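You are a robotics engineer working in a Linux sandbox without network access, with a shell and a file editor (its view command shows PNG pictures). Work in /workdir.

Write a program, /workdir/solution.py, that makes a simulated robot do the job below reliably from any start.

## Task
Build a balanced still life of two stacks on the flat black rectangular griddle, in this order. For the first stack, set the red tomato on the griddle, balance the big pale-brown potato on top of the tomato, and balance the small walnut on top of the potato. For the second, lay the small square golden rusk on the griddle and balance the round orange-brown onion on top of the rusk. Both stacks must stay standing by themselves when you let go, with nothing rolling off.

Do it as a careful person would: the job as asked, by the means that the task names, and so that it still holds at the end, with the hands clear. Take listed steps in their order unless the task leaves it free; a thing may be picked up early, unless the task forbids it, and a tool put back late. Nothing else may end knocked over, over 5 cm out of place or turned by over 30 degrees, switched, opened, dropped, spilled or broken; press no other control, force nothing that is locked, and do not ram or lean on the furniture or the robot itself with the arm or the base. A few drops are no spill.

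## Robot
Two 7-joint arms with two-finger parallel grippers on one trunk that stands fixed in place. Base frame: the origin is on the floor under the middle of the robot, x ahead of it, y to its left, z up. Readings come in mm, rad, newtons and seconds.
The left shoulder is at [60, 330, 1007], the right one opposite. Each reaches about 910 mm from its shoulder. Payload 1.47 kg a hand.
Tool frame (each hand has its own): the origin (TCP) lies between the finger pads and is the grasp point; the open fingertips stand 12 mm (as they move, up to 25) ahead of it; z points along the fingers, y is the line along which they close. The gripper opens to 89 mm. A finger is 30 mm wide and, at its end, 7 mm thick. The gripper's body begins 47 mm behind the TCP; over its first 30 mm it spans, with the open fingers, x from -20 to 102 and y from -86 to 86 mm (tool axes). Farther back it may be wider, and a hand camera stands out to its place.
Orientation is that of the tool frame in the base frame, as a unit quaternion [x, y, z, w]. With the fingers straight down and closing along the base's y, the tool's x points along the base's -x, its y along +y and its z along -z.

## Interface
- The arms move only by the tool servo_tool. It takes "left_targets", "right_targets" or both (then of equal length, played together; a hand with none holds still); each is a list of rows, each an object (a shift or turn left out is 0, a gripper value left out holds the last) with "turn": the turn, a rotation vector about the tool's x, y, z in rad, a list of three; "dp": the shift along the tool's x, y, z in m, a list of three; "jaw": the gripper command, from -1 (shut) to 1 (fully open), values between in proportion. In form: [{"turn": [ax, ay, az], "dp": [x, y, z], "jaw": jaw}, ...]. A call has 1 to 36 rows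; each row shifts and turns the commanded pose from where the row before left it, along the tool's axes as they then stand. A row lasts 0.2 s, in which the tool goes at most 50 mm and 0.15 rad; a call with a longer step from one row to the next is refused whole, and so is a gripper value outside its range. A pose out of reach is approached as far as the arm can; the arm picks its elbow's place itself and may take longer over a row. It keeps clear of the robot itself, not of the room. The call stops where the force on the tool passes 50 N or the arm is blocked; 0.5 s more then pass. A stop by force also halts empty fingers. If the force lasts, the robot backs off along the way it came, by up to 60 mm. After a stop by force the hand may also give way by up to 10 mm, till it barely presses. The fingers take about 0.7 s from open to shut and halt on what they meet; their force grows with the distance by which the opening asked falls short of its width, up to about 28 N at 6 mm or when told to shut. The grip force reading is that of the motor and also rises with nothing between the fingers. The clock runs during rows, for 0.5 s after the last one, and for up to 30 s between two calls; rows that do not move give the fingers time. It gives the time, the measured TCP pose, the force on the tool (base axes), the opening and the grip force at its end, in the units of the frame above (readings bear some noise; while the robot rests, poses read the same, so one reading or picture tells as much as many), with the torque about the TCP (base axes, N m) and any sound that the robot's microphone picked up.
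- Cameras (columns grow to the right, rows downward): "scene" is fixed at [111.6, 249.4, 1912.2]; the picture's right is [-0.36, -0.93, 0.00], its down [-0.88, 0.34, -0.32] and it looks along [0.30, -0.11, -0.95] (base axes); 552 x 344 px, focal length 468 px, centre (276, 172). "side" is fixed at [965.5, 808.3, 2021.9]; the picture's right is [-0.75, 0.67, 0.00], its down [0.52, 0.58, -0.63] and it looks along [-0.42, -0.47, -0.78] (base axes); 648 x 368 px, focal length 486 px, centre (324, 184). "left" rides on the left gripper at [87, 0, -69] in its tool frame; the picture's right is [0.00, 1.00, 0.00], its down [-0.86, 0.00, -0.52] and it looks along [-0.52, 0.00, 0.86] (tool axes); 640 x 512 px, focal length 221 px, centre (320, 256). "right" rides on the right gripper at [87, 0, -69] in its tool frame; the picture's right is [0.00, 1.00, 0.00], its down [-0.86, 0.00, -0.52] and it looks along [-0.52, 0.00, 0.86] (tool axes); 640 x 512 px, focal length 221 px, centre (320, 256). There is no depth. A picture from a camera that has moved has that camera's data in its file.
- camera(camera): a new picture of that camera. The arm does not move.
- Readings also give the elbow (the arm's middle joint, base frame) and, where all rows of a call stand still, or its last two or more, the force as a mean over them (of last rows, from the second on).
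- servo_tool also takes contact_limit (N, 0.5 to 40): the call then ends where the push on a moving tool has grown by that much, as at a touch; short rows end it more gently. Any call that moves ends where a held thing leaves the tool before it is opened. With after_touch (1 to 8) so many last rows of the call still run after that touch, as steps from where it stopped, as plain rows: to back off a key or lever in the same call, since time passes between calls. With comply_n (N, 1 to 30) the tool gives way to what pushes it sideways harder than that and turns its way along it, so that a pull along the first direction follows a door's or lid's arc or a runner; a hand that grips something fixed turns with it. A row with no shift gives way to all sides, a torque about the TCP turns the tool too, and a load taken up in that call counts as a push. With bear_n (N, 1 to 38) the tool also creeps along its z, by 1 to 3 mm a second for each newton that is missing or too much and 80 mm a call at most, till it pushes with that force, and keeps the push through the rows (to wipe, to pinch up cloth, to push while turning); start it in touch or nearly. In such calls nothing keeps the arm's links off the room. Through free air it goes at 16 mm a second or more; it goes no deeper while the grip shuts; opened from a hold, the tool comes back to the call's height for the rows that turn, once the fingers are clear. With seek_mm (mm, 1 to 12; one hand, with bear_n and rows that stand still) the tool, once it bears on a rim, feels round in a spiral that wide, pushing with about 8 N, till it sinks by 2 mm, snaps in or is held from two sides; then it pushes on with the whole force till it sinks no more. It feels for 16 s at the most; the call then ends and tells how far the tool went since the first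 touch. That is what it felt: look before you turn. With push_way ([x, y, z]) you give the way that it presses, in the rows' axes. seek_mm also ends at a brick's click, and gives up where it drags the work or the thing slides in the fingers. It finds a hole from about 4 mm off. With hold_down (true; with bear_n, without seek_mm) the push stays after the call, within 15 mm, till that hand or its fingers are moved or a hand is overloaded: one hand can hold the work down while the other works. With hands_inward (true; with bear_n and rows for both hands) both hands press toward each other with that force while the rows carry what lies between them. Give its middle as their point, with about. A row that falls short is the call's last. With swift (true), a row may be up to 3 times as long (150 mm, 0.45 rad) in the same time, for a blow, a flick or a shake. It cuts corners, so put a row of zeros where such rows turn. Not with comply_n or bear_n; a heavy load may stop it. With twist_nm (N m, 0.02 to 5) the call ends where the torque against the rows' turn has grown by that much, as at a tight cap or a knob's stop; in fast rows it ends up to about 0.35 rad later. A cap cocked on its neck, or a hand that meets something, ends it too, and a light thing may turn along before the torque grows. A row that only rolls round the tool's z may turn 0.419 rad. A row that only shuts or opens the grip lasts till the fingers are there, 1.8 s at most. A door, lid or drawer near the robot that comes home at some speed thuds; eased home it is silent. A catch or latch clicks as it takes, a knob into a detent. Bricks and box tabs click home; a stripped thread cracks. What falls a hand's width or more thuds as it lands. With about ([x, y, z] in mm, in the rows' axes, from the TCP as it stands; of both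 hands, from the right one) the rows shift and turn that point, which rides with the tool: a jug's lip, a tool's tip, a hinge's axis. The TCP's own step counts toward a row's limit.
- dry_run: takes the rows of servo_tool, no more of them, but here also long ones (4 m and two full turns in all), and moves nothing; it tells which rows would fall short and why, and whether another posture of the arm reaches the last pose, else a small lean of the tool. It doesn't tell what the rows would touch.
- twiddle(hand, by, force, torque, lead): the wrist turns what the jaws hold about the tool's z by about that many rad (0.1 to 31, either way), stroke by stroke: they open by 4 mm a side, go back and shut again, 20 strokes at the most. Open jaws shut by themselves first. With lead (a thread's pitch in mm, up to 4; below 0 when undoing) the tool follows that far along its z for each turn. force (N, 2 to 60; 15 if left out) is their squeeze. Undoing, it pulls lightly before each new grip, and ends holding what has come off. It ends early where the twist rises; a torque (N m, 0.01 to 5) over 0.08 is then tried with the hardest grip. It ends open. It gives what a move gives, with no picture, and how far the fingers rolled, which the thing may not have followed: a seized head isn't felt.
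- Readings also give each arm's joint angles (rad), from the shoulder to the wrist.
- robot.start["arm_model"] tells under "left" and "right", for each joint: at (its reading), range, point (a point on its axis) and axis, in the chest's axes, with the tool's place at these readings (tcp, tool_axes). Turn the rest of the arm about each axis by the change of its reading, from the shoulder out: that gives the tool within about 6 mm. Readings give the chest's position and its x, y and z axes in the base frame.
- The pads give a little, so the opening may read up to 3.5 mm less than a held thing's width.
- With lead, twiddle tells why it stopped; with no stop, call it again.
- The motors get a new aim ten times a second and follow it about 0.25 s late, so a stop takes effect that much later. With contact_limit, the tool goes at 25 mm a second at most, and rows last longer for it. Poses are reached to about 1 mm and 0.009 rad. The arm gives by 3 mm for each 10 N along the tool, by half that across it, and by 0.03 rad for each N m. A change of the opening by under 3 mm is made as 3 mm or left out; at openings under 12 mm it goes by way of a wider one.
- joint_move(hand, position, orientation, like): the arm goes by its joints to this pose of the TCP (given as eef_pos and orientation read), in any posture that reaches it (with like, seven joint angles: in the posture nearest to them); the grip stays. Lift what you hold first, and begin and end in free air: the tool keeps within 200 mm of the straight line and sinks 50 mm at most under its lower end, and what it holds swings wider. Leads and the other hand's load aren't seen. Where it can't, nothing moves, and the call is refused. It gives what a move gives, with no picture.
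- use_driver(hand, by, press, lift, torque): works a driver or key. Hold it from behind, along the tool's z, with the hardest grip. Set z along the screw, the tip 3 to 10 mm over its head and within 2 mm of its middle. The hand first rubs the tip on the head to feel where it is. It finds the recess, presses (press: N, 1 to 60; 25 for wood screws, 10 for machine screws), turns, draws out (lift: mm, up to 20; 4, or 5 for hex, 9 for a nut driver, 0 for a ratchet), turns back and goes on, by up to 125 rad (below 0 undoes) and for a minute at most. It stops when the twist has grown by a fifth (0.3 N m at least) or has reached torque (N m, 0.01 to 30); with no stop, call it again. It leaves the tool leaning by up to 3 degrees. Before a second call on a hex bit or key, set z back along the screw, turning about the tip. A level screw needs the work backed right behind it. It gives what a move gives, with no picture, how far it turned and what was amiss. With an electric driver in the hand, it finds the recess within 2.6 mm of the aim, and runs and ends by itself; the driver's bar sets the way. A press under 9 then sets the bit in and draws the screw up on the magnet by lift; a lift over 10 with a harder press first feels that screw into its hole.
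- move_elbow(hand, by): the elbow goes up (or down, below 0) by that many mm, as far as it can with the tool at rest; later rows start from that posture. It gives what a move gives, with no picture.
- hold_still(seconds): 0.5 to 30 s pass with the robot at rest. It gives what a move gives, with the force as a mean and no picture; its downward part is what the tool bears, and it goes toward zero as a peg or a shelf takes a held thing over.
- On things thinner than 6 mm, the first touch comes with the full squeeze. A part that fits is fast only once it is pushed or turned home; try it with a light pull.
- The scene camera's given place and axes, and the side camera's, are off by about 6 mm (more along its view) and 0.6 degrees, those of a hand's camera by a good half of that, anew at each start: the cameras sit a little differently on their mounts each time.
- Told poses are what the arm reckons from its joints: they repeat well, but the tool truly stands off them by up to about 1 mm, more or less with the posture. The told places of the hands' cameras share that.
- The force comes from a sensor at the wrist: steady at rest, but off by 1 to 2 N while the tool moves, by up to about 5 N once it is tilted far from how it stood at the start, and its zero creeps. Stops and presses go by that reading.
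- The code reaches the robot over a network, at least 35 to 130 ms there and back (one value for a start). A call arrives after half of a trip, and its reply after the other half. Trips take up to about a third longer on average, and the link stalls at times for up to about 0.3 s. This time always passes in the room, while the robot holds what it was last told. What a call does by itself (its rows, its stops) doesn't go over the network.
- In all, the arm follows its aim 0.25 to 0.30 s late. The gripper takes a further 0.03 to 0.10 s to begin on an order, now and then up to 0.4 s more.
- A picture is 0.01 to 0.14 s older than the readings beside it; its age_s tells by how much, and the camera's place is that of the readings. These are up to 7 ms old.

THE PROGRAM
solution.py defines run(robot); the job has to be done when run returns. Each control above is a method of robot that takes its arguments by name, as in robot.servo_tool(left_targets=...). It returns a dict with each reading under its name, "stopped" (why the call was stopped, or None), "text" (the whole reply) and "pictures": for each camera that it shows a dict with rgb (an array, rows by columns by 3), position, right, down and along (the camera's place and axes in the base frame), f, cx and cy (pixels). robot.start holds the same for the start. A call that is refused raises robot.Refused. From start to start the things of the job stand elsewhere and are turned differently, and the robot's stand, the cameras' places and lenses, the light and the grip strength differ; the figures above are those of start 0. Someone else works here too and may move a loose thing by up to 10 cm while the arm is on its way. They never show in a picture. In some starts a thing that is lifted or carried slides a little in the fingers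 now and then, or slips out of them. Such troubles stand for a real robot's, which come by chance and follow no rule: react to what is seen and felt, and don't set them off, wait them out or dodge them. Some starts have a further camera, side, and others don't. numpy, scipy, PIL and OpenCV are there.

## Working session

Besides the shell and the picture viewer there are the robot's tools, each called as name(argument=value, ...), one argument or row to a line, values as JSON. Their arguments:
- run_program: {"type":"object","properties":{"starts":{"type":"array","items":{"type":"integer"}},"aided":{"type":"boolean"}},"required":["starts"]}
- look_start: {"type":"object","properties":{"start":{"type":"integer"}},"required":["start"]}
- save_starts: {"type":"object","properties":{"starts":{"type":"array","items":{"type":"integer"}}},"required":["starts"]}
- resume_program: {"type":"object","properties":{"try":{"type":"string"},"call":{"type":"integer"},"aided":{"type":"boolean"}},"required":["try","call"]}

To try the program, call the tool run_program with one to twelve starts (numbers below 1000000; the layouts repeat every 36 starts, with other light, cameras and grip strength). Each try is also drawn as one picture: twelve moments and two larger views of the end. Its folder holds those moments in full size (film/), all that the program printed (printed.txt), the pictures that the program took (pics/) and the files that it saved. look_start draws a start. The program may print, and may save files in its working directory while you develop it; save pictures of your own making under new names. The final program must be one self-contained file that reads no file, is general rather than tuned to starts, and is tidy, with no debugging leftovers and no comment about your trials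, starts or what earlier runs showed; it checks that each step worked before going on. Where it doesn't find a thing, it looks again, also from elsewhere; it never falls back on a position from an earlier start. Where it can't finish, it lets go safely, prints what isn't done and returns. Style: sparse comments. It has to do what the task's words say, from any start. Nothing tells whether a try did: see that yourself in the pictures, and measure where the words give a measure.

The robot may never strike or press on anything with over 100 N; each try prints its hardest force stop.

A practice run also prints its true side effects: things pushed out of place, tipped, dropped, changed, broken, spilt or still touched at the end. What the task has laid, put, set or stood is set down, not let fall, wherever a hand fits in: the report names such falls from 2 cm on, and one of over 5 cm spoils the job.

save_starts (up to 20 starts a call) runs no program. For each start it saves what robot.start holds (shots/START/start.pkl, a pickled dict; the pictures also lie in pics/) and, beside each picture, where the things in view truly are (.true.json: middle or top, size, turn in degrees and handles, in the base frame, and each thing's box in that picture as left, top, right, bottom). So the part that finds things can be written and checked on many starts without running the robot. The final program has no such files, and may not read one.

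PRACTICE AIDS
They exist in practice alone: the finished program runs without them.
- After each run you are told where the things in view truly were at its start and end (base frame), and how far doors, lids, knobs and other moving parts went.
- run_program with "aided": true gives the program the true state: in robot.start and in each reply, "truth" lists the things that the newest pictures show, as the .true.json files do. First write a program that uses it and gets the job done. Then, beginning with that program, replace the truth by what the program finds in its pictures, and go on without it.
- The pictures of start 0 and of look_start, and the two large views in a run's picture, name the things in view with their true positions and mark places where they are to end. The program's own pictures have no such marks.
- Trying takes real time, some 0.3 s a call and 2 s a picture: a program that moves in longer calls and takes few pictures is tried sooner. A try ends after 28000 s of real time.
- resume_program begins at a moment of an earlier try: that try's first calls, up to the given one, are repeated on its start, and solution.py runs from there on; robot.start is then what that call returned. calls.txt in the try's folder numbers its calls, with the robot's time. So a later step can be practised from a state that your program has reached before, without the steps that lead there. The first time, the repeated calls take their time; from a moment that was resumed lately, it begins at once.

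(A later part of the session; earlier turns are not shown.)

```bash
cd /workdir/dev; cat src/i_job.py
```

```text
# ---------------------------------------------------------------- the job

def park(arm, tilt=0.45):
    """Out of the way beside the shoulder, with the camera on the counter."""
    if arm.tool.pos[2] < arm.shoulder[2] + 200:
        arm.move(arm.within_reach(arm.aim.shifted(UP * (arm.shoulder[2] + 220 - arm.tool.pos[2]))))
    side = np.sign(arm.shoulder[1])
    arm.move_by_joints(Frame(arm.shoulder + [200, 130 * side, 250], tool_axes(-0.3 * side, tilt)))


class Job:
    def __init__(self, robot):
        self.robot, self.things = robot, make_things()
        self.arms = {side: Arm(robot, side) for side in ("left", "right")}
        self.arm = self.room = self.plan = self.load = self.stretch = None
        self.set_down, self.lost, self.seen = set(), set(), []

    # ------------------------------------------------------------ getting to know the counter

    def scene(self):
        return View(self.robot.camera(camera="scene")["pictures"]["scene"])

    def first_look(self):
        """Finds roughly where the things are, and takes the arm that reaches them best."""
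        views = [View(picture, self.arms.get(name)) for name, picture in self.robot.start["pictures"].items()]
        for tilt in (0.45, 0.85, 0.1):
            for arm in self.arms.values():
                park(arm, tilt)
            views += [self.scene()] + [arm.look() for arm in self.arms.values()]
            blobs = gather_blobs(self.things, views)
            floor = counter_height(blobs)
            places = list(likeliest_places(blobs, floor).values()) if floor else []
            if len(places) == len(self.things):
                break
        if len(places) < 2:
            raise Setback("the things are not to be seen")
        places = np.array(places) * [1, 1, 0] + UP * floor
        self.arm = min(self.arms.values(), key=lambda arm: np.linalg.norm(places - arm.shoulder, axis=1).max())
        self.room = Room(self.arm, floor)
        self.plan = Planner(self.room)
        distances = np.linalg.norm(places - self.arm.shoulder, axis=1)
        farther = distances > (distances.min() + distances.max()) / 2
        self.stretch = np.array([places[~farther].mean(0), places[farther].mean(0)])
        if np.linalg.norm(self.stretch[1] - self.stretch[0]) < 300:
            out = level(self.arm.bearing(places.mean(0)))
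            self.stretch = self.arm.shoulder * [1, 1, 0] + UP * floor + np.outer([260, 760], out)

    def sweep(self, shares, sideways=45.0):
        """Pictures from high up, in a zigzag from the near things toward the far ones."""
        near, far = self.stretch
        across, views = np.cross(UP, unit(far - near)), []
        for k, share in enumerate(shares):
            place = near + share * (far - near) + across * sideways * (-1) ** k
            self.travel(self.plan.overhead(place, 390 + 40 * (k // 2 % 2), max(0.0, 0.45 * share)))
            views.append(self.arm.look())
        return views

    def survey(self):
        """Finds the things, the griddle and the obstacles, and calibrates the hand's camera."""
        room = self.room
        self.arm.move_by_joints(self.plan.overhead(self.stretch[0], 420))
        views = self.sweep(np.linspace(-0.05, 1.4, 15))
        blobs = gather_blobs(self.things, views)
        room.floor = counter_height(blobs) or room.floor
        places = likeliest_places(blobs, room.floor)
        room.tracks = {thing: Track(thing, Frame(place), LOOSE) for thing, place in places.items()}
        for thing, place in places.items():
            outlines = self.outlines(thing, Frame(place), views, 20)
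            room.tracks[thing] = upright_pose(thing, place, outlines, 30)
        room.tracks = {thing: track for thing, track in room.tracks.items() if track.error < 3.5}
        if len(room.tracks) < 2:
            raise Setback("the things are not to be made out")
        self.seen = list(room.tracks.values())
        self.settle_levels()
        room.tall = tall_points(views, room.floor, room.food_or_robot)
        room.griddle = find_griddle(views, room.floor, self.stretch.mean(0))

        first = min(self.seen, key=lambda track: self.things.index(track.thing))
        close = list(self.views_of(first.thing, first.frame.pos, 0.75, 5))
        for track in self.seen:
            track.outlines += self.outlines(track.thing, track.frame, close, 10)
            track.fit()
        self.settle_levels()
        room.griddle = find_griddle(views, room.floor, self.stretch.mean(0))

    def settle_levels(self):
        calibrate(self.arm, self.seen)
        self.room.floor = float(np.median([track.body[:, 2].min() for track in self.seen]))

    def refind_griddle(self):
        for sideways in (45.0, 160.0):
            views = self.sweep(np.linspace(0.15, 1.05, 6), sideways)
            self.room.griddle = find_griddle(views, self.room.floor, self.stretch.mean(0))
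            if self.room.griddle:
                return
        raise Setback("the griddle is not to be seen")

    # ------------------------------------------------------------ keeping track of the things

    def others(self, thing, view):
        bodies = [track.body for other, track in self.room.tracks.items() if other not in self.lost | {thing}]
        if self.load and self.load.thing is not thing:
            bodies.append((view.tool @ self.load.grip).to_outer(self.load.thing.shape))
        return bodies

    def outlines(self, thing, frame, views, slack):
        traced = (trace(thing, view, frame, self.others(thing, view), slack) for view in views)
        return [outline for outline in traced if outline and outline.share > 0.25]

    def views_of(self, thing, place, slant, count):
        views = []
        while len(views) < count:
            self.travel(self.plan.vantage(thing, place, slant, views, self.load))
            views.append(self.arm.look())
            yield views[-1]

    def study(self, thing, frame):
        """Looks from several sides; if the thing is at about that frame, it gets a fresh track."""
        ground = self.room.ground(frame.pos)
        raised = frame.to_outer(thing.shape)[:, 2].min() > ground + 14
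        views, outlines = [], []
        for view in self.views_of(thing, frame.pos, 0.9 if raised else 0.7, 5):
            views.append(view)
            outlines += self.outlines(thing, frame, [view], 20)
            if len(outlines) == 3 or len(views) - len(outlines) == 2:
                break
        if len(outlines) < 2:
            return False
        track = Track(thing, frame, LOOSE, outlines).fit()
        outlines = self.outlines(thing, track.frame, views, 8)
        if raised:
            track = Track(thing, frame, LOOSE, outlines).fit()
        else:
            track = resting_pose(thing, track.frame.pos * [1, 1, 0] + UP * (ground + thing.rest_height), outlines)
        if len(outlines) < 2 or track.error > 3.0:
            return False
        self.room.tracks[thing] = track
        self.lost.discard(thing)
        return True

    def searches(self, place):
        """Ever wider looks, beginning above that place."""
        self.travel(self.plan.overhead(place * [1, 1, 0] + UP * self.room.floor, 330, 0.1))
        yield [self.arm.look()]
        yield self.sweep(np.linspace(0.0, 1.2, 5))
        yield self.sweep(np.linspace(1.2, -0.2, 8), 170.0) + [self.scene()]

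    def locate(self, thing):
        """Brings the thing's track up to date, wherever it now is."""
        track = self.room.tracks.get(thing)
        if track and thing not in self.lost and self.study(thing, track.frame):
            return
        self.lost.add(thing)
        known = [track for other, track in self.room.tracks.items() if other not in self.lost]
        missing = [other for other in self.things if other in self.lost or other not in self.room.tracks]
        tried = []
        for views in self.searches(track.frame.pos if track else self.arm.tool.pos):
            blobs = {other: [blob for blob in own if not any(blob.points_at(k) for k in known)]
                     for other, own in gather_blobs(missing, views).items()}
            place = likeliest_places(blobs, self.room.floor, tried).get(thing)
            if place is not None:
                self.room.tracks[thing] = Track(thing, Frame(place), LOOSE)
                if self.study(thing, Frame(place)):
                    return
                tried.append(place)
        if track:
            self.room.tracks[thing] = track
        if not (track and self.study(thing, track.frame)):
            raise Setback(f"the {thing.name} is not to be seen")

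    def confirm(self, thing, view):
        """Adds the view to the thing's track, and breaks the step off if the thing has been moved."""
        track = self.room.tracks[thing]
        for outline in self.outlines(thing, track.frame, [view], 8):
            probe = Track(thing, track.frame, [5, 5, 2, 0.05, 0.05, 0.05], [outline]).fit()
            if probe.error < 3.0 and probe.frame.apart(track.frame)[0] < 4:
                track.outlines.append(outline)
                track.fit((0.3, 0, 0))
                return True
        cover = view.cover([track.body])
        return (cover & view.unhidden & (1 - view.cover(self.others(thing, view), 3))).sum() < 0.35 * cover.sum()

    def stands(self, thing):
        track = self.room.tracks.get(thing)
        if track is None or thing in self.lost or thing not in self.set_down:
            return False
        if thing.base is None:
            return self.room.on_griddle(track.frame.pos, 45) and abs(track.frame.rot[2, 2]) > 0.9
        if not self.stands(thing.base):
            return False
        below = self.room.tracks[thing.base]
        return (np.linalg.norm((track.frame.pos - below.frame.pos)[:2]) < 25
                and track.body[:, 2].min() > below.body[:, 2].max() - 12)

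    def review(self, thing):
        """Looks a stack over from that thing down, till something is found standing."""
        while thing:
            self.locate(thing)
            thing = None if self.stands(thing) else thing.base

    # ------------------------------------------------------------ moving

    def travel(self, goal, gap=None):
        for tool in self.plan.route(goal, max(self.arm.gap, gap or 0.0), self.load):
            if not self.arm.move(tool, gap=gap) and (self.arm.reply["stopped"] or not self.arm.move(tool, 20)):
                self.plan.failed.append(goal)
                raise Setback(f"the arm did not get there ({self.arm.reply['stopped'] or 'out of reach'})")

    def creep(self, goal):
        if not self.arm.move(goal, 15, contact_limit=4.0):
            self.plan.failed.append(goal)
            raise Setback("the hand met something")

    def back_off(self):
        if self.load and not self.gripping():
            self.load = None
        if self.arm.tool.pos[2] < self.room.floor + 170:
            tool = self.arm.aim
            self.arm.move(self.arm.within_reach(tool.shifted(30 * UP)) if self.load else tool.moved(z=-70), 20)

    def gripping(self):
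        return self.arm.reading("gripper_force") > 1.5 and self.arm.gap > 12

    def target(self, thing, aside):
        """The point and normal of the flat on which the thing is to rest, and the thing that has that flat."""
        if aside or thing.base is None:
            return (self.plan.free_spot(thing, aside), UP), None
        return thing.base.top(self.room.tracks[thing.base].frame), thing.base

    def make_room(self, thing):
        """Moves the loose thing that is nearest to this one out of the way."""
        place = self.room.tracks[thing].frame.pos
        distances = {other: np.linalg.norm(track.frame.pos - place) for other, track in self.room.tracks.items()
                     if other is not thing and not self.stands(other)}
        neighbour = min(distances, key=distances.get, default=None)
        if neighbour is None or distances[neighbour] > 120:
            raise Setback(f"there is no room to take the {thing.name}")
        self.locate(neighbour)
        if self.pick(neighbour, aside=True):
            self.place(aside=True)
            self.locate(neighbour)

    def pick(self, thing, aside=False):
        """Takes the thing up and lifts it; False if the fingers fit nowhere."""
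        track = self.room.tracks[thing]
        choice = self.plan.grasp(thing, *self.target(thing, aside))
        if choice is None:
            return False
        rot, spare = choice
        for back in (75, 40, 0):
            tool, width = grasp_at(thing, track.frame, rot, self.room.ground(track.frame.pos))
            if back == 75:
                self.travel(tool.moved(z=-back), width + spare)
            else:
                self.creep(tool.moved(z=-back))
            if not self.confirm(thing, self.arm.look()):
                self.lost.add(thing)
                raise Setback(f"the {thing.name} is no longer where it was")
        # The fingers make no step under 3 mm, so each firmer try begins a little wider.
        for squeeze in (2.6, 3.8, 5.2, 8.0) if thing.soft else (4.0, 7.5):
            if self.arm.gap < width - squeeze + 3.2:
                self.arm.set_gap(self.arm.gap + 3.3)
            self.arm.set_gap(width - squeeze)
            if self.arm.reading("gripper_force") > 4.5:
                break
        if not self.gripping():
            self.arm.set_gap(width + spare)
            raise Setback(f"the fingers missed the {thing.name}")
        grip = self.arm.tool.inverse() @ track.frame
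        grip.pos[1] = tool.to_inner(track.frame.pos)[1]
        self.load = Load(thing, grip, thing.underside(track.frame), self.arm.gap)
        self.load.track = Track(thing, grip, [1.5, 0.7, 1.5, 0.05, 0.06, 0.1])
        self.set_down.discard(thing)
        del self.room.tracks[thing]
        self.arm.move(self.arm.aim.shifted(30 * UP), 12)
        self.weigh_up(self.arm.look())
        return True

    def weigh_up(self, view):
        """Measures how the load sits in the fingers; tells whether it has slid."""
        load, thing = self.load, self.load.thing
        if not self.gripping():
            raise Setback(f"the {thing.name} slipped out of the fingers")
        slid = False
        for outline in self.outlines(thing, view.tool @ load.grip, [view], 15):
            own = [replace(outline, camera=replace(view.camera, told=view.tool.inverse() @ view.camera.told))]
            spread = load.track.spread / (3 if load.track.outlines else 1)
            steady = Track(thing, load.grip, spread, own).fit()
            loose = min((Track(thing, load.grip.nudged(np.array([0, 0, 0, 0, turn, 0])), [7, 1.5, 7, 0.1, 0.2, 0.15], own).fit()
                         for turn in (0, -0.35, 0.35)), key=lambda track: track.cost + 8 * track.frame.apart(load.grip)[1])
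            slid = loose.cost < steady.cost - 12
            if slid:
                load.track = loose
            else:
                load.track.outlines = sorted(load.track.outlines, key=lambda o: o.share)[-1:] + own
                load.track.fit((0.5, 0.2, 0, 0))
            load.grip = load.track.frame
        return slid

    def touch_down(self, goal):
        """Lowers the load in short steps till what is below takes some of its weight."""
        free = self.arm.sink(0.0)
        while self.arm.aim.pos[2] > goal.pos[2] - 6:
            force = self.arm.sink(2.0 if self.arm.aim.pos[2] > goal.pos[2] + 4.0 else 1.0)
            if not self.gripping():
                raise Setback(f"the {self.load.thing.name} slipped out of the fingers")
            if abs(force - free) > 0.8:
                return True
        return False

    def release(self):
        load, self.load = self.load, None
        self.room.tracks[load.thing] = Track(load.thing, self.arm.tool @ load.grip, LOOSE)
        gaps = self.arm.gap + np.arange(2, 17, 2)
        self.arm.play([{"jaw": self.arm.jaw(gap)} for gap in gaps] + [{}] * 8)
        self.arm.move(self.arm.aim.moved(z=-70), 14, rest=5)

    def place(self, aside=False):
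        """Sets the load where it belongs, or aside on the griddle."""
        load = self.load
        flat, base = self.target(load.thing, aside)
        yaw = self.plan.best_yaw(load, flat, base, self.arm.aim)[1]
        if yaw is None:
            raise Setback(f"there is no room to set the {load.thing.name} down")

        def goal():
            return resting_frame(load, *self.target(load.thing, aside)[0], yaw) @ load.grip.inverse()

        self.travel(staging(goal()))
        view = self.arm.look()
        self.weigh_up(view)
        if not (self.confirm(base, view) if base else rim_shows(view, self.room.griddle)):
            self.recheck(base)
        for _ in range(6):
            self.travel(goal().shifted(6.5 * UP))
            if self.weigh_up(self.arm.look()):
                continue
            if not self.touch_down(goal()):
                self.back_off()
                self.recheck(base)
            self.weigh_up(self.arm.look())
            wanted, actual = (tool @ load.grip for tool in (goal(), self.arm.tool))
            miss = (actual.to_outer(load.thing.mass_centre) - wanted.to_outer(load.thing.mass_centre))
            if np.linalg.norm(miss[:2]) < (2.0 if base else 10.0) and miss[2] < 5 and wanted.apart(actual)[1] < 0.08:
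                return self.release()
            self.arm.move(self.arm.aim.shifted(6.5 * UP), 8)
        raise Setback(f"the {load.thing.name} would not come to rest in its place")

    def recheck(self, base):
        self.review(base) if base else self.refind_griddle()
        raise Setback(f"the {base.name if base else 'griddle'} was not where it was expected")

    # ------------------------------------------------------------ the steps

    def step(self, thing):
        if self.room.griddle is None:
            self.refind_griddle()
        if self.load and self.load.thing is not thing:
            return self.place(aside=True)
        if not self.load:
            self.locate(thing)
            if self.stands(thing):
                return
            if not self.pick(thing):
                return self.make_room(thing)
        self.place()
        self.set_down.add(thing)
        self.review(thing)

    def work(self):
        tops = [thing for thing in self.things if all(other.base is not thing for other in self.things)]
        tries, checked = dict.fromkeys(self.things, 0), False
        for _ in range(40):
            due = [thing for thing in self.things if not self.stands(thing) and tries[thing] < 7
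                   and (thing.base is None or self.stands(thing.base))]
            if not due and checked:
                return
            try:
                checked = not due
                if due:
                    tries[due[0]] += 1
                    self.step(due[0])
                elif self.load:
                    self.place(aside=True)
                else:
                    for top in filter(self.stands, tops):
                        self.review(top)
            except (Setback, self.robot.Refused) as setback:
                print(f"Setback: {setback}")
                self.back_off()

    def withdraw(self):
        if self.load:
            above = self.plan.free_spot(self.load.thing) + 90 * UP
            self.travel(Frame(above, self.arm.aim.rot))
            self.arm.move(self.arm.aim.shifted(-90 * UP), 15, contact_limit=3.0)
            self.release()
        self.travel(self.plan.overhead(self.stretch[0], 420))


def run(robot):
    job = Job(robot)
    for stages in ((job.first_look, job.survey), (job.first_look, job.survey)):
        try:
            for stage in stages:
                stage()
            job.work()
            job.withdraw()
            break
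        except (Setback, robot.Refused) as setback:
            print(f"Setback: {setback}")
    undone = [thing.name for thing in job.things if not (job.room and job.stands(thing))]
    print("Not in place: " + ", ".join(undone) if undone else "Both stacks stand.")
```

```bash
cd /workdir/dev; cat src/h_plan.py; cat mkthings.py
```

```text
# ---------------------------------------------------------------- planning

def grasp_at(thing, frame, rot, ground):
    """The tool frame that takes the thing round its middle with these axes, and the width there."""
    centre = frame.to_outer(thing.mass_centre)
    room_below = (centre[2] - ground - 5.0 - 15.5 * abs(rot[2, 0])) / -rot[2, 2]
    past = min(room_below, max(9.0, 0.2 * thing.width))
    local = (frame.to_outer(np.vstack([thing.shape, thing.skin])) - centre) @ rot
    between = local[(abs(local[:, 0]) < 15) & (local[:, 2] < past), 1]
    width = np.ptp(between)
    return Frame(centre + rot @ [0, between.min() + width / 2, past - fingertip(width)], rot), width


def resting_frame(load, point, normal, yaw):
    """The load's frame when it rests on that flat with its centre of mass right above the point."""
    thing = load.thing
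    rot = turned(swing(UP, normal)) @ yawed(yaw) @ turned(swing(load.underside, -UP))
    height = -((thing.shape - thing.mass_centre) @ rot.T @ normal).min() / normal[2]
    return Frame(point + UP * height - rot @ thing.mass_centre, rot)


def staging(tool):
    """Beside and above the tool frame, so that the camera sees past the load."""
    return tool.shifted(35.0 * UP - 55.0 * level(heading(tool.rot[:, 0])))


def cheapest(options, extra_cost, limit=np.inf):
    """The best of (cost, option) pairs; the slow extra cost is worked out only where it can matter."""
    best = None
    for cost, option in sorted(options, key=lambda pair: pair[0]):
        if cost >= limit:
            break
        cost += extra_cost(option, limit - cost)
        if cost < limit:
            limit, best = cost, option
    return (np.inf if best is None else limit), best


class Planner:
    """Chooses grips, places, ways and points of view."""

    def __init__(self, room):
        self.room, self.arm, self.failed = room, room.arm, []

    def strain(self, tool):
        tried = sum(distance < 40 and angle < 0.3 for distance, angle in map(tool.apart, self.failed))
        return self.arm.strain(tool) + 4.0 * tried

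    def crowding(self, tools, gap, points):
        least = min(self.room.clearance(tool, gap, points) for tool in tools)
        return (max(0.0, 24 - least) / 8) ** 2 if least > 2.5 and all(map(self.arm.reaches, tools)) else np.inf

    def free_spot(self, thing, aside=False):
        """A place on the griddle far from its rim and from everything else; handy, or else out of the way."""
        grid = np.array(list(product(range(-150, 151, 10), range(-40, 41, 10), [GRIDDLE_FLOOR])))
        spots = self.room.griddle.to_outer(grid)
        cost = (np.maximum(abs(grid[:, 0]) - 110, 0) / 20) ** 2 + (grid[:, 1] / 30) ** 2
        cost += ((np.linalg.norm(spots - self.arm.shoulder, axis=1) - (750 if aside else 350)) / (90 if aside else 170)) ** 2
        neighbours = [(track.frame.pos[None], 175 if self.room.on_griddle(track.frame.pos) else 130)
                      for other, track in self.room.tracks.items() if other is not thing]
        for points, berth in neighbours + [(self.room.tall, 130)]:
            distance = np.linalg.norm(spots[:, None, :2] - points[:, :2], axis=2).min(1, initial=berth)
            cost += ((berth - distance) / 30) ** 2
        return spots[cost.argmin()]

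    def goal_cost(self, thing, goal, on_base):
        """A top on a base should be level; a sloping one below should slope across the arm."""
        if thing.seat is None:
            return 0.0
        slope = thing.top(goal)[1] * [1, 1, 0]
        return (np.linalg.norm(slope) / 0.06) ** 2 if on_base else (slope @ level(self.arm.bearing(goal.pos)) / 0.1) ** 2

    def best_yaw(self, load, flat, base, start, limit=np.inf):
        """The cost and the turn with which to set the load down on that flat."""
        points, options = self.room.obstacles(load.thing, base), []
        for yaw in np.arange(24) * np.pi / 12:
            goal = resting_frame(load, *flat, yaw)
            tool = goal @ load.grip.inverse()
            cost = self.strain(tool) + self.goal_cost(load.thing, goal, base) + 0.15 * start.apart(tool)[1]
            options.append((cost, (yaw, tool)))

        def extra_cost(option, _):
            tool = option[1]
            if tool.to_outer(box_corners(hand_boxes(load.gap)))[..., 2].min() < flat[0][2] - 3:
                return np.inf
            return self.crowding([tool, tool.moved(z=-70), staging(tool)], load.gap + 16, points)

        cost, best = cheapest(options, extra_cost, limit)
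        return cost, best and best[0]

    def grasp(self, thing, flat, base):
        """Tool axes and spare opening for a grip from which the thing can also be set down well, or None."""
        frame, points = self.room.tracks[thing].frame, self.room.obstacles(thing)
        body, ground = frame.to_outer(thing.shape), self.room.ground(frame.pos)
        yaws = np.radians(np.arange(360))
        widths = np.array([np.ptp(body @ level(yaw + np.pi / 2)) for yaw in yaws])
        twisting = (widths - np.minimum(np.roll(widths, 6), np.roll(widths, -6))).clip(0) + (widths - widths.min()) / 8
        options = []
        for k, tilt, spare in product((widths.argmin() + np.arange(0, 360, 10)) % 360, GRIP_TILTS, (16, 10)):
            tool, width = grasp_at(thing, frame, tool_axes(yaws[k], tilt), ground)
            if width < widths.min() + 11:
                options.append((self.strain(tool) + 2 * twisting[k] + (16 - spare) / 4, (tool, width, spare)))

        def extra_cost(option, limit):
            tool, width, spare = option
            cost = self.crowding([tool, tool.moved(z=-35), tool.moved(z=-75), tool.shifted(35 * UP)], width + spare, points)
            if cost >= limit:
                return np.inf
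            load = Load(thing, tool.inverse() @ frame, thing.underside(frame), width)
            return cost + self.best_yaw(load, flat, base, tool, limit - cost)[0]

        best = cheapest(options, extra_cost)[1]
        return best and (best[0].rot, best[2])

    def route(self, goal, gap, load):
        """The lowest way to the goal that keeps clear, or at least does not close in on anything."""
        points, start = self.room.obstacles(), self.arm.aim
        ends = [(end.pos, self.room.clearance(end, gap, points, load) - 1) for end in (start, goal)]
        low, high = sorted([start.pos[2], goal.pos[2]])
        best = (0.0, None)
        for height in [None] + [h for h in np.arange(low + 15, self.room.floor + 400, 25)]:
            raised = [self.arm.within_reach(end.shifted(UP * (height - end.pos[2])))
                      for end in (start, goal) if height and height > end.pos[2]]
            if len(raised) == 1 and start.pos[2] > goal.pos[2] and height < high - 40:
                continue
            way, share = [start, *raised, goal], np.inf
            for a, b in zip(way, way[1:]):
                distance, angle = a.apart(b)
                for tool in self.arm.between(a, b, np.linspace(0, 1, int(distance / 18 + angle / 0.13) + 3)):
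                    wanted = min(28, *(least + 0.15 * np.linalg.norm(tool.pos - pos) for pos, least in ends))
                    share = min(share, 1 + (self.room.clearance(tool, gap, points, load) - wanted) / max(wanted, 4))
                    if share <= best[0]:
                        break
            if share >= 1:
                return way[1:]
            best = max(best, (share, way[1:]), key=lambda pair: pair[0])
        if best[0] < 0.3:
            raise Setback("there is no clear way")
        return best[1]

    def vantage(self, thing, place, slant, earlier, load):
        """A clear tool frame from which the place is seen at about that slant, and unlike before."""
        options, points = [], self.room.obstacles()
        outward = self.arm.bearing(place)
        for spin, tilt, down, right, distance in product(np.arange(-2, 2.1, 0.5), (-0.4, 0, 0.35, 0.65, 0.9),
                                                         (0.0,) if load else (0.0, 0.5), (-0.55, 0, 0.55), (165, 250)):
            rot = tool_axes(outward + spin, tilt)
            sight = rot @ unit(np.array([-down, right, 1.0]))
            tool = Frame(place - distance * sight - rot @ CAMERA_IN_TOOL, rot)
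            if tool.pos[2] > self.room.floor + 75 + 20 * bool(load):
                cost = (3 * abs(np.arccos(-sight[2]) - slant) + 0.2 * self.strain(tool) + distance / 120
                        + 0.3 * self.arm.aim.apart(tool)[1] + 0.3 * abs(right))
                for view in earlier:
                    cost += 1.5 * max(0.0, sight @ unit(place - view.eye)) ** 4 + np.sum(view.tool.rot * rot) / 6
                options.append((cost, tool))
        around = self.room.obstacles(thing) - place
        around = around[around[:, 2] > 0]

        def extra_cost(tool, _):
            back = unit(tool.to_outer(CAMERA_IN_TOOL) - place)
            hiding = (np.linalg.norm(np.cross(around, back), axis=1) < thing.width / 2) & (around @ back > 0)
            return np.inf if self.room.clearance(tool, FULL_GAP, points, load) < 28 else 2.0 * hiding.any()

        best = cheapest(options, extra_cost)[1]
        if best is None:
            raise Setback(f"there is no way to look at the {thing.name}")
        return best

    def overhead(self, place, height, least_tilt=0.0):
        """A tool frame high above the counter that has the place in its picture."""
        out = level(self.arm.bearing(place))
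        place = place + out * max(0.0, 260 - (place - self.arm.shoulder) @ out)
        for tilt in np.arange(least_tilt, 0.95, 0.05):
            rot = tool_axes(heading(out), tilt)
            sight = rot @ unit(np.array([-0.1, 0, 1]))
            tool = Frame(place + sight * (place[2] - self.room.floor - height) / -sight[2] - rot @ CAMERA_IN_TOOL, rot)
            if np.linalg.norm(self.arm.wrist(tool) - self.arm.shoulder) < WRIST_REACH[1]:
                break
        return self.arm.within_reach(tool)


import numpy as np, textwrap
def block(n):
    V=np.load(n+'_m.npy')
    if n=='rusk': V=V[-6:]
    V=V[np.argsort(V[:,2])]
    t=' '.join(','.join('%d'%round(x*10) for x in v) for v in V)
    return '    "%s": """\n'%n+textwrap.indent(textwrap.fill(t,108,break_on_hyphens=False),' '*8)+'""",\n'
src='''# ---------------------------------------------------------------- the things

# Corners of each convex shape in 0.1 mm, as the thing rests on a level top; of the rusk, one eighth.
SHAPES = {
'''+''.join(block(n) for n in ('tomato','potato','walnut','rusk','onion'))+'''}


@dataclass(eq=False)
class Thing:
    name: str
    hue: float
    hues: tuple
    saturation: float
    wobble: float          # how much its resting tilt varies
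    free_tilt: float       # up to this tilt it is set down just as it lay
    seat: tuple = None     # x and y of the flat on its top, and that flat's normal
    base: "Thing" = None
    soft: bool = False

    def __post_init__(self):
        self.shape = np.array(SHAPES[self.name].replace(",", " ").split(), float).reshape(-1, 3) / 10
        if self.name == "rusk":
            self.shape = np.vstack([self.shape * signs for signs in 2 * CORNERS - 1])
        hull = ConvexHull(self.shape)
        self.faces = hull.equations
        wedges = self.shape[hull.simplices]
        self.mass_centre = np.average(wedges.sum(1) / 4, axis=0, weights=abs(np.linalg.det(wedges)))
        self.rest_height = -self.shape[:, 2].min()
        self.width = np.ptp(self.shape, axis=0) @ [0.4, 0.4, 0.2]
        self.skin = self.surface(np.zeros(3), directions(300))

    def surface(self, inside, ways):
        """Where rays from a point inside leave the shape."""
        depth = -(self.faces[:, :3] @ inside + self.faces[:, 3])
        return inside + ways * (depth / np.maximum(ways @ self.faces[:, :3].T, 1e-9)).min(-1, keepdims=True)

    def distance(self, points):
        return (points @ self.faces[:, :3].T + self.faces[:, 3]).max(1)

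    def underside(self, frame):
        """The direction, in its own axes, that is to point down when it is set down."""
        return -frame.rot[2] if frame.tilt < self.free_tilt else -UP * np.sign(frame.rot[2, 2])

    def top(self, frame):
        """Point and normal of the flat that is uppermost in that frame."""
        x, y, normal = self.seat if frame.rot[2, 2] > 0 else (*self.mass_centre[:2], -UP)
        point = self.surface(np.array([x, y, 0.0]), UP * np.sign(normal[2]))
        return frame.to_outer(point), frame.rot @ unit(np.array(normal))


def make_things():
    """The things in the order in which they are set down."""
    tomato = Thing("tomato", 12.0, (-12, 20), 0.755, 0.01, 0.0, (-2.5, -1.0, (-0.15, -0.02, 1.0)), soft=True)
    potato = Thing("potato", 36.3, (30, 46), 0.43, 0.02, 0.0, (3.0, 0.0, (0.11, 0.07, 1.0)), tomato)
    walnut = Thing("walnut", 30.3, (22, 37), 0.47, 0.05, np.pi, base=potato)
    rusk = Thing("rusk", 34.4, (29.5, 43), 0.56, 0.01, 0.0, (0.0, 0.0, UP))
    onion = Thing("onion", 24.5, (17, 30), 0.6, 0.07, 0.4, base=rusk)
    return [tomato, potato, walnut, rusk, onion]


'''
open('src/b_things.py','w').write(src)
```

```bash
cd /workdir/dev; cat src/d_view.py src/e_find.py src/f_fit.py
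```

```text
# ---------------------------------------------------------------- pictures

@dataclass(eq=False)
class Camera:
    """Where a picture was taken from; a hand's camera is corrected by that arm's lens error."""

    told: Frame
    f: float
    centre: np.ndarray
    arm: Arm = None

    @property
    def frame(self):
        return self.told @ Frame().nudged(self.arm.lens_error[:6]) if self.arm else self.told

    def project(self, points):
        local = self.frame.to_inner(points)
        return self.centre + self.f * local[..., :2] / np.maximum(local[..., 2:], 1.0)

    def sights(self, pixels):
        flat = (np.asarray(pixels, float) - self.centre) / self.f
        return unit(np.concatenate([flat, np.ones_like(flat[..., :1])], axis=-1))

    def rays(self, pixels):
        return self.sights(pixels) @ self.frame.rot.T


class View:
    """A picture with its camera; a hand's view also knows what the gripper hides."""

    def __init__(self, picture, arm=None):
        axes = np.stack([picture["right"], picture["down"], picture["along"]], axis=1)
        self.camera = Camera(Frame(np.array(picture["position"], float), axes), picture["f"],
                             np.array([picture["cx"], picture["cy"]]) - 0.5, arm)
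        self.eye, self.raw = self.camera.told.pos, picture["rgb"]
        self.tool = arm.tool if arm else None
        sample = self.raw[::3, ::3].reshape(-1, 3).astype(np.float32)
        sample = sample[(sample.max(1) < 245) & (sample.mean(1) > 30)]
        self.cast = np.median(sample / sample.mean(1, keepdims=True), axis=0) if len(sample) else np.float32(1)
        self.unhidden = np.ones(self.raw.shape[:2], np.uint8)
        if arm:
            self.unhidden -= self.cover([self.tool.to_outer(box) for box in box_corners(hand_boxes(arm.gap)[:6])], 3)
            self.unhidden[int(picture["cy"] + 0.62 * picture["f"]):] = 0

    def cover(self, bodies, grow=0):
        """Mask of the pixels that these convex bodies take up."""
        mask = np.zeros_like(self.unhidden)
        for points in bodies:
            depth = self.camera.frame.to_inner(points)[:, 2]
            if (depth > 10).sum() > 2:
                pixels = np.clip(self.camera.project(points[depth > 10]), -3000, 3000)
                cv2.fillConvexPoly(mask, cv2.convexHull(np.round(pixels).astype(np.int32)), 1)
        return cv2.dilate(mask, np.ones((2 * grow + 1,) * 2, np.uint8)) if grow else mask

    def balanced(self):
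        return self.raw / self.cast

    def shades(self):
        """Log brightness, with the unhidden mask as a second channel."""
        return np.dstack([cv2.GaussianBlur(np.log(self.balanced().mean(2) + 12), (0, 0), 0.9), self.unhidden])

    @lru_cache(maxsize=2)
    def colours(self):
        """Hue in degrees, saturation and chroma."""
        smooth = cv2.GaussianBlur(self.balanced(), (0, 0), 0.7)
        hue, saturation, value = cv2.split(cv2.cvtColor(smooth, cv2.COLOR_RGB2HSV))
        return (hue + 180) % 360 - 180, saturation * value / (value + 4), saturation * value


def hand_boxes(gap):
    """The hand as boxes in the tool frame: fingers first, then links, body, camera and wrist."""
    half, tip = gap / 2, fingertip(gap)
    right = [([-15.5, half, tip - 52], [15.5, half + 7, tip]),
             ([-10, half, tip - 52], [10, half + 14, tip - 8]),
             ([-19, half - 6, tip - 75], [19, half + 26, tip - 48])]
    left = [([lo[0], -hi[1], lo[2]], [hi[0], -lo[1], hi[2]]) for lo, hi in right]
    rest = [([-20, -min(86, half + 48), -85], [20, min(86, half + 48), -47]),
            ([-40, -70, -155], [40, 70, -72]),
            ([62, -24, -100], [108, 24, -47]),
            ([0, -14, -160], [80, 14, -85]),
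            ([-48, -48, -300], [48, 48, -150])]
    return np.array(right + left + rest, float)


def box_corners(boxes):
    return boxes[:, :1] + CORNERS * (boxes[:, 1:] - boxes[:, :1])


# ---------------------------------------------------------------- finding the things

@dataclass
class Blob:
    camera: Camera
    ray: np.ndarray
    width: float
    mismatch: float

    def doubt(self, thing, place):
        """How badly this blob fits the thing if it stands at that place."""
        offset = place - self.camera.frame.pos
        distance = max(offset @ self.ray, 1.0)
        aside = np.linalg.norm(offset - distance * self.ray) / (5 + 0.012 * distance)
        return self.mismatch + aside ** 2 + (np.log(self.width * distance / thing.width) / 0.15) ** 2

    def points_at(self, track):
        return np.linalg.norm(np.cross(track.frame.pos - self.camera.frame.pos, self.ray)) < 0.4 * track.thing.width

    def on_plane(self, height):
        origin = self.camera.frame.pos
        return origin + self.ray * (height - origin[2]) / min(self.ray[2], -0.05)


def colour_mask(thing, view, leeway=0.0):
    hue, saturation, chroma = view.colours()
    mask = ((hue > thing.hues[0] - leeway) & (hue < thing.hues[1] + leeway) & (chroma > 9)
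            & (saturation > (0.55 - 0.015 * leeway) * thing.saturation))
    return cv2.morphologyEx(mask.astype(np.uint8), cv2.MORPH_OPEN, np.ones((3, 3), np.uint8))


def find_blobs(thing, view):
    count, labels, stats, _ = cv2.connectedComponentsWithStats(colour_mask(thing, view), connectivity=4)
    edges = cv2.morphologyEx(np.pad(view.unhidden, 1), cv2.MORPH_GRADIENT, np.ones((3, 3)))[1:-1, 1:-1]
    hue, saturation, _ = view.colours()
    blobs = []
    for k in np.flatnonzero(stats[1:, cv2.CC_STAT_AREA] >= 20) + 1:
        rows, columns = np.nonzero(labels == k)
        if edges[rows, columns].sum() > 0.35 * np.sqrt(len(rows)):
            continue
        hull = cv2.convexHull(np.c_[columns, rows].astype(np.int32))
        area = cv2.contourArea(hull) + cv2.arcLength(hull, True) / 2
        rays = view.camera.rays(np.c_[columns, rows])
        solid = (rays @ view.camera.frame.rot[:, 2]) ** 3 / view.camera.f ** 2
        ray = unit(solid @ rays)
        spread = np.linalg.eigvalsh(np.cov(rays.T, aweights=solid))
        mismatch = (((np.median(hue[rows, columns]) - thing.hue) / 2.2) ** 2
                    + ((np.median(saturation[rows, columns]) - thing.saturation) / 0.06) ** 2
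                    + (max(0.0, np.sqrt(spread[2] / max(spread[1], 1e-12)) - 1.6) / 0.2) ** 2
                    + (max(0.0, 0.85 - len(rows) / area) / 0.08) ** 2)
        if mismatch < 20:
            blobs.append(Blob(view.camera, ray, 2 * np.sqrt(solid.mean() * area / np.pi), mismatch))
    return blobs


def crossing(blobs):
    origins = [b.camera.frame.pos for b in blobs]
    across = [np.eye(3) - np.outer(b.ray, b.ray) for b in blobs]
    return np.linalg.solve(sum(across) + 1e-6 * np.eye(3), sum(a @ o for a, o in zip(across, origins)))


def backing(thing, blobs, place):
    """Sums over the views how well each bears out the thing at that place."""
    best = {}
    for blob in blobs:
        best[blob.camera] = max(best.get(blob.camera, 0.0), 1 - blob.doubt(thing, place) / 22)
    return sum(best.values())


def gather_blobs(things, views):
    blobs = {thing: [] for thing in things}
    for view, thing in product(views, things):
        blobs[thing] += find_blobs(thing, view)
    return blobs


def counter_height(blobs):
    """The level on which the things stand, from those that two views agree on."""
    levels = []
    for thing, own in blobs.items():
        places = [crossing(pair) for pair in combinations(own, 2) if abs(pair[0].ray @ pair[1].ray) < 0.99]
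        scores = [backing(thing, own, place) for place in places]
        if scores and max(scores) > 1.1:
            levels.append(places[int(np.argmax(scores))][2] - thing.rest_height)
    return float(np.median(levels)) if len(levels) >= 2 else None


def likeliest_places(blobs, ground, taken=()):
    """Gives each thing the free place that the views bear out best, the surest first."""
    guesses = []
    for thing, own in blobs.items():
        for blob in own:
            place = blob.on_plane(ground + thing.rest_height)
            guesses.append((backing(thing, own, place), thing, place))
    places = {}
    for score, thing, place in sorted(guesses, key=lambda guess: -guess[0]):
        free = all(np.linalg.norm(place - other) > 28 for other in [*taken, *places.values()])
        if score > 0.45 and free and thing not in places:
            places[thing] = place
    return places


# ---------------------------------------------------------------- exact poses from outlines

@dataclass
class Outline:
    camera: Camera
    rays: np.ndarray
    share: float


def trace(thing, view, frame, others, slack):
    """The free part of the thing's outline, looked for within slack of that frame."""
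    depth = view.camera.frame.to_inner(frame.pos)[2]
    if depth < 50:
        return None
    scale = view.camera.f / depth
    body = [frame.to_outer(thing.shape)]
    free = view.unhidden & (1 - view.cover(others, 3)) & view.cover(body, int(slack * scale) + 7)
    free[[0, -1]], free[:, [0, -1]] = 0, 0
    count, labels = cv2.connectedComponents(colour_mask(thing, view, 7.0) & free, connectivity=4)
    overlap = np.bincount(labels[view.cover(body) > 0], minlength=count + 1)[1:]
    if overlap.max() < 25:
        return None
    blob = (labels == overlap.argmax() + 1).astype(np.uint8)
    contour = max(cv2.findContours(blob, cv2.RETR_EXTERNAL, cv2.CHAIN_APPROX_NONE)[0], key=len)[:, 0]
    smooth = ndimage.gaussian_filter1d(contour.astype(float), 2.5, axis=0, mode="wrap")
    outward = unit((np.roll(smooth, 1, axis=0) - np.roll(smooth, -1, axis=0))[:, ::-1] * [1, -1] + 1e-9)
    offsets = np.arange(-5, 5.01, 0.25)
    probes = (smooth[:, None] + offsets[:, None] * outward[:, None]).astype(np.float32)
    warmth = cv2.remap(view.balanced() @ np.float32([1, 0, -1]), probes, None, cv2.INTER_LINEAR)
    fall = -ndimage.gaussian_filter(warmth, (1.0, 2.5), order=(0, 1), mode=("wrap", "nearest")) * 4
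    peak = offsets[fall.argmax(1)]
    weight = np.maximum(fall - 0.5 * fall.max(1, keepdims=True), 0) * (abs(offsets - peak[:, None]) < 2) + 1e-9
    edge = smooth + outward * (weight @ offsets / weight.sum(1))[:, None]
    good = (fall.max(1) > 3.5) & (abs(peak) < 3.6) & (cv2.erode(free, np.ones((5, 5)))[tuple(contour.T[::-1])] > 0)
    if good.sum() < 15:
        return None
    hull = cv2.convexHull(edge[good].astype(np.float32))
    inset = np.array([cv2.pointPolygonTest(hull, tuple(point), True) for point in edge[good]])
    points = edge[good][inset < 0.6 + 0.3 * scale]
    share = min(1.0, len(points) / (2.8 * thing.width * scale))
    return Outline(view.camera, view.camera.sights(points[::len(points) // 130 + 1]), share)


class Track:
    """One stay of a thing at one place: its outlines, the frame that fits them and what was expected."""

    def __init__(self, thing, frame, spread, outlines=()):
        self.thing, self.frame, self.expected = thing, frame, frame
        self.spread, self.outlines = np.array(spread), list(outlines)
        self.cost = self.error = np.inf

    @property
    def body(self):
        return self.frame.to_outer(self.thing.shape)

    @property
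    def skin(self):
        return self.frame.to_outer(self.thing.skin)

    def misfit(self, outline):
        """How far the outline lies outside the body, with its slopes by pose and by lens error."""
        camera, rays = outline.camera.frame, outline.rays
        local = camera.to_inner(self.body)
        flat = local[:, :2] / np.maximum(local[:, 2:], 1.0)
        rim = local[cv2.convexHull(flat.astype(np.float32), returnPoints=False)[:, 0]]
        along = np.roll(rim, -1, axis=0) - rim
        normals = unit(np.cross(along, rim) + 1e-12)
        nearest = (rays @ normals.T).argmax(1)
        rim, along, normals = rim[nearest], along[nearest], normals[nearest]
        across = np.cross(rays, normals)
        touch = rim + along * np.clip(-(rim * across).sum(1) / ((along * across).sum(1) + 1e-9), 0, 1)[:, None]
        pixel = touch[:, 2] / outline.camera.f
        error = (rays * normals).sum(1) * np.linalg.norm(touch, axis=1) - outline.camera.arm.lens_error[6] * pixel
        outward = normals @ camera.rot.T
        lever = camera.to_outer(touch) - self.frame.pos
        return error, np.c_[-outward, np.cross(outward, lever), normals, np.cross(touch, normals), -pixel]

    def equations(self, softness):
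        """Robust normal equations; each picture may be shifted and swollen a little by itself."""
        offset = np.r_[self.frame.pos - self.expected.pos, turn_of(self.frame.rot @ self.expected.rot.T)]
        matrix, vector = np.zeros((13, 13)), np.zeros(13)
        matrix[:6, :6], vector[:6] = np.diag(self.spread ** -2.0), offset / self.spread ** 2
        self.cost, errors = vector[:6] @ offset, []
        for outline in self.outlines:
            error, slopes = self.misfit(outline)
            pixel = -slopes[:, 12].mean()
            noise = np.hypot(0.17, 0.15 * pixel)
            worth = 20 * outline.share / len(error) / noise ** 2
            own = slopes[:, [6, 7, 12]] * [0.35 + 0.1 * pixel, 0.35 + 0.1 * pixel, 0.2]
            rest = error
            for scale in (softness + 0.6 + noise, softness + 1.6 * noise):
                weight = worth / (1 + (rest / scale) ** 2)
                solver = np.linalg.solve(own.T * weight @ own + np.eye(3), own.T * weight)
                rest = error - own @ (solver @ error)
            matrix += slopes.T * weight @ (slopes - own @ (solver @ slopes))
            vector += slopes.T * weight @ rest
            self.cost += worth * scale ** 2 * np.log1p((rest / scale) ** 2).sum() + np.sum((solver @ error) ** 2)
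            errors.append(np.percentile(abs(rest), 70) / noise)
        self.error = np.median(errors) if errors else np.inf
        return matrix, vector

    def fit(self, softening=(6, 3, 2, 1, 0.5, 0.2, 0, 0, 0)):
        for softness in softening:
            matrix, vector = self.equations(softness)
            self.frame = self.frame.nudged(-np.linalg.solve(matrix[:6, :6], vector[:6]))
        self.equations(0)
        return self


def calibrate(arm, tracks):
    """Fits the hand camera's error together with the poses of the things that it has seen."""
    for softness in (2, 1, 0.5, 0.2, 0, 0):
        matrix, vector, parts = np.diag(LENS_SPREAD ** -2), arm.lens_error / LENS_SPREAD ** 2, []
        for track in tracks:
            m, v = track.equations(softness)
            parts.append(np.linalg.solve(m[:6, :6], np.c_[m[:6, 6:], v[:6]]))
            matrix += m[6:, 6:] - m[6:, :6] @ parts[-1][:, :7]
            vector += v[6:] - m[6:, :6] @ parts[-1][:, 7]
        step = -np.linalg.solve(matrix, vector)
        arm.lens_error = arm.lens_error + step
        for track, part in zip(tracks, parts):
            track.frame = track.frame.nudged(-part @ np.r_[step, 1])


def best_of(thing, place, outlines, turns, spread):
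    nearest = sorted(outlines, key=lambda o: np.linalg.norm(o.camera.told.pos - place) / np.sqrt(o.share))[:5]
    tracks = [Track(thing, Frame(place, rot), spread, nearest).fit((5, 2, 1, 0.5)) for rot in turns]
    tracks = sorted(tracks, key=lambda track: track.cost)[:4]
    return min((Track(thing, Frame(place, track.expected.rot), spread, outlines).fit() for track in tracks),
               key=lambda track: track.cost)


def upright_pose(thing, place, outlines, height_spread):
    turns = [yawed(angle) for angle in np.arange(18) * np.pi / 9]
    return best_of(thing, place, outlines, turns, [30, 30, height_spread, thing.wobble, thing.wobble, 1.0])


def resting_pose(thing, place, outlines):
    """Upright if that fits; else whichever pose fits clearly better."""
    upright = upright_pose(thing, place, outlines, 2.5)
    if upright.error < 1.25:
        return upright
    turns = [yawed(k * np.pi / 3) @ turned(swing(way, UP)) for way in directions(16) for k in range(6)]
    lying = best_of(thing, place, outlines, turns, [30, 30, 30, 1, 1, 1])
    return lying if lying.cost < 0.7 * upright.cost - 10 else upright
```

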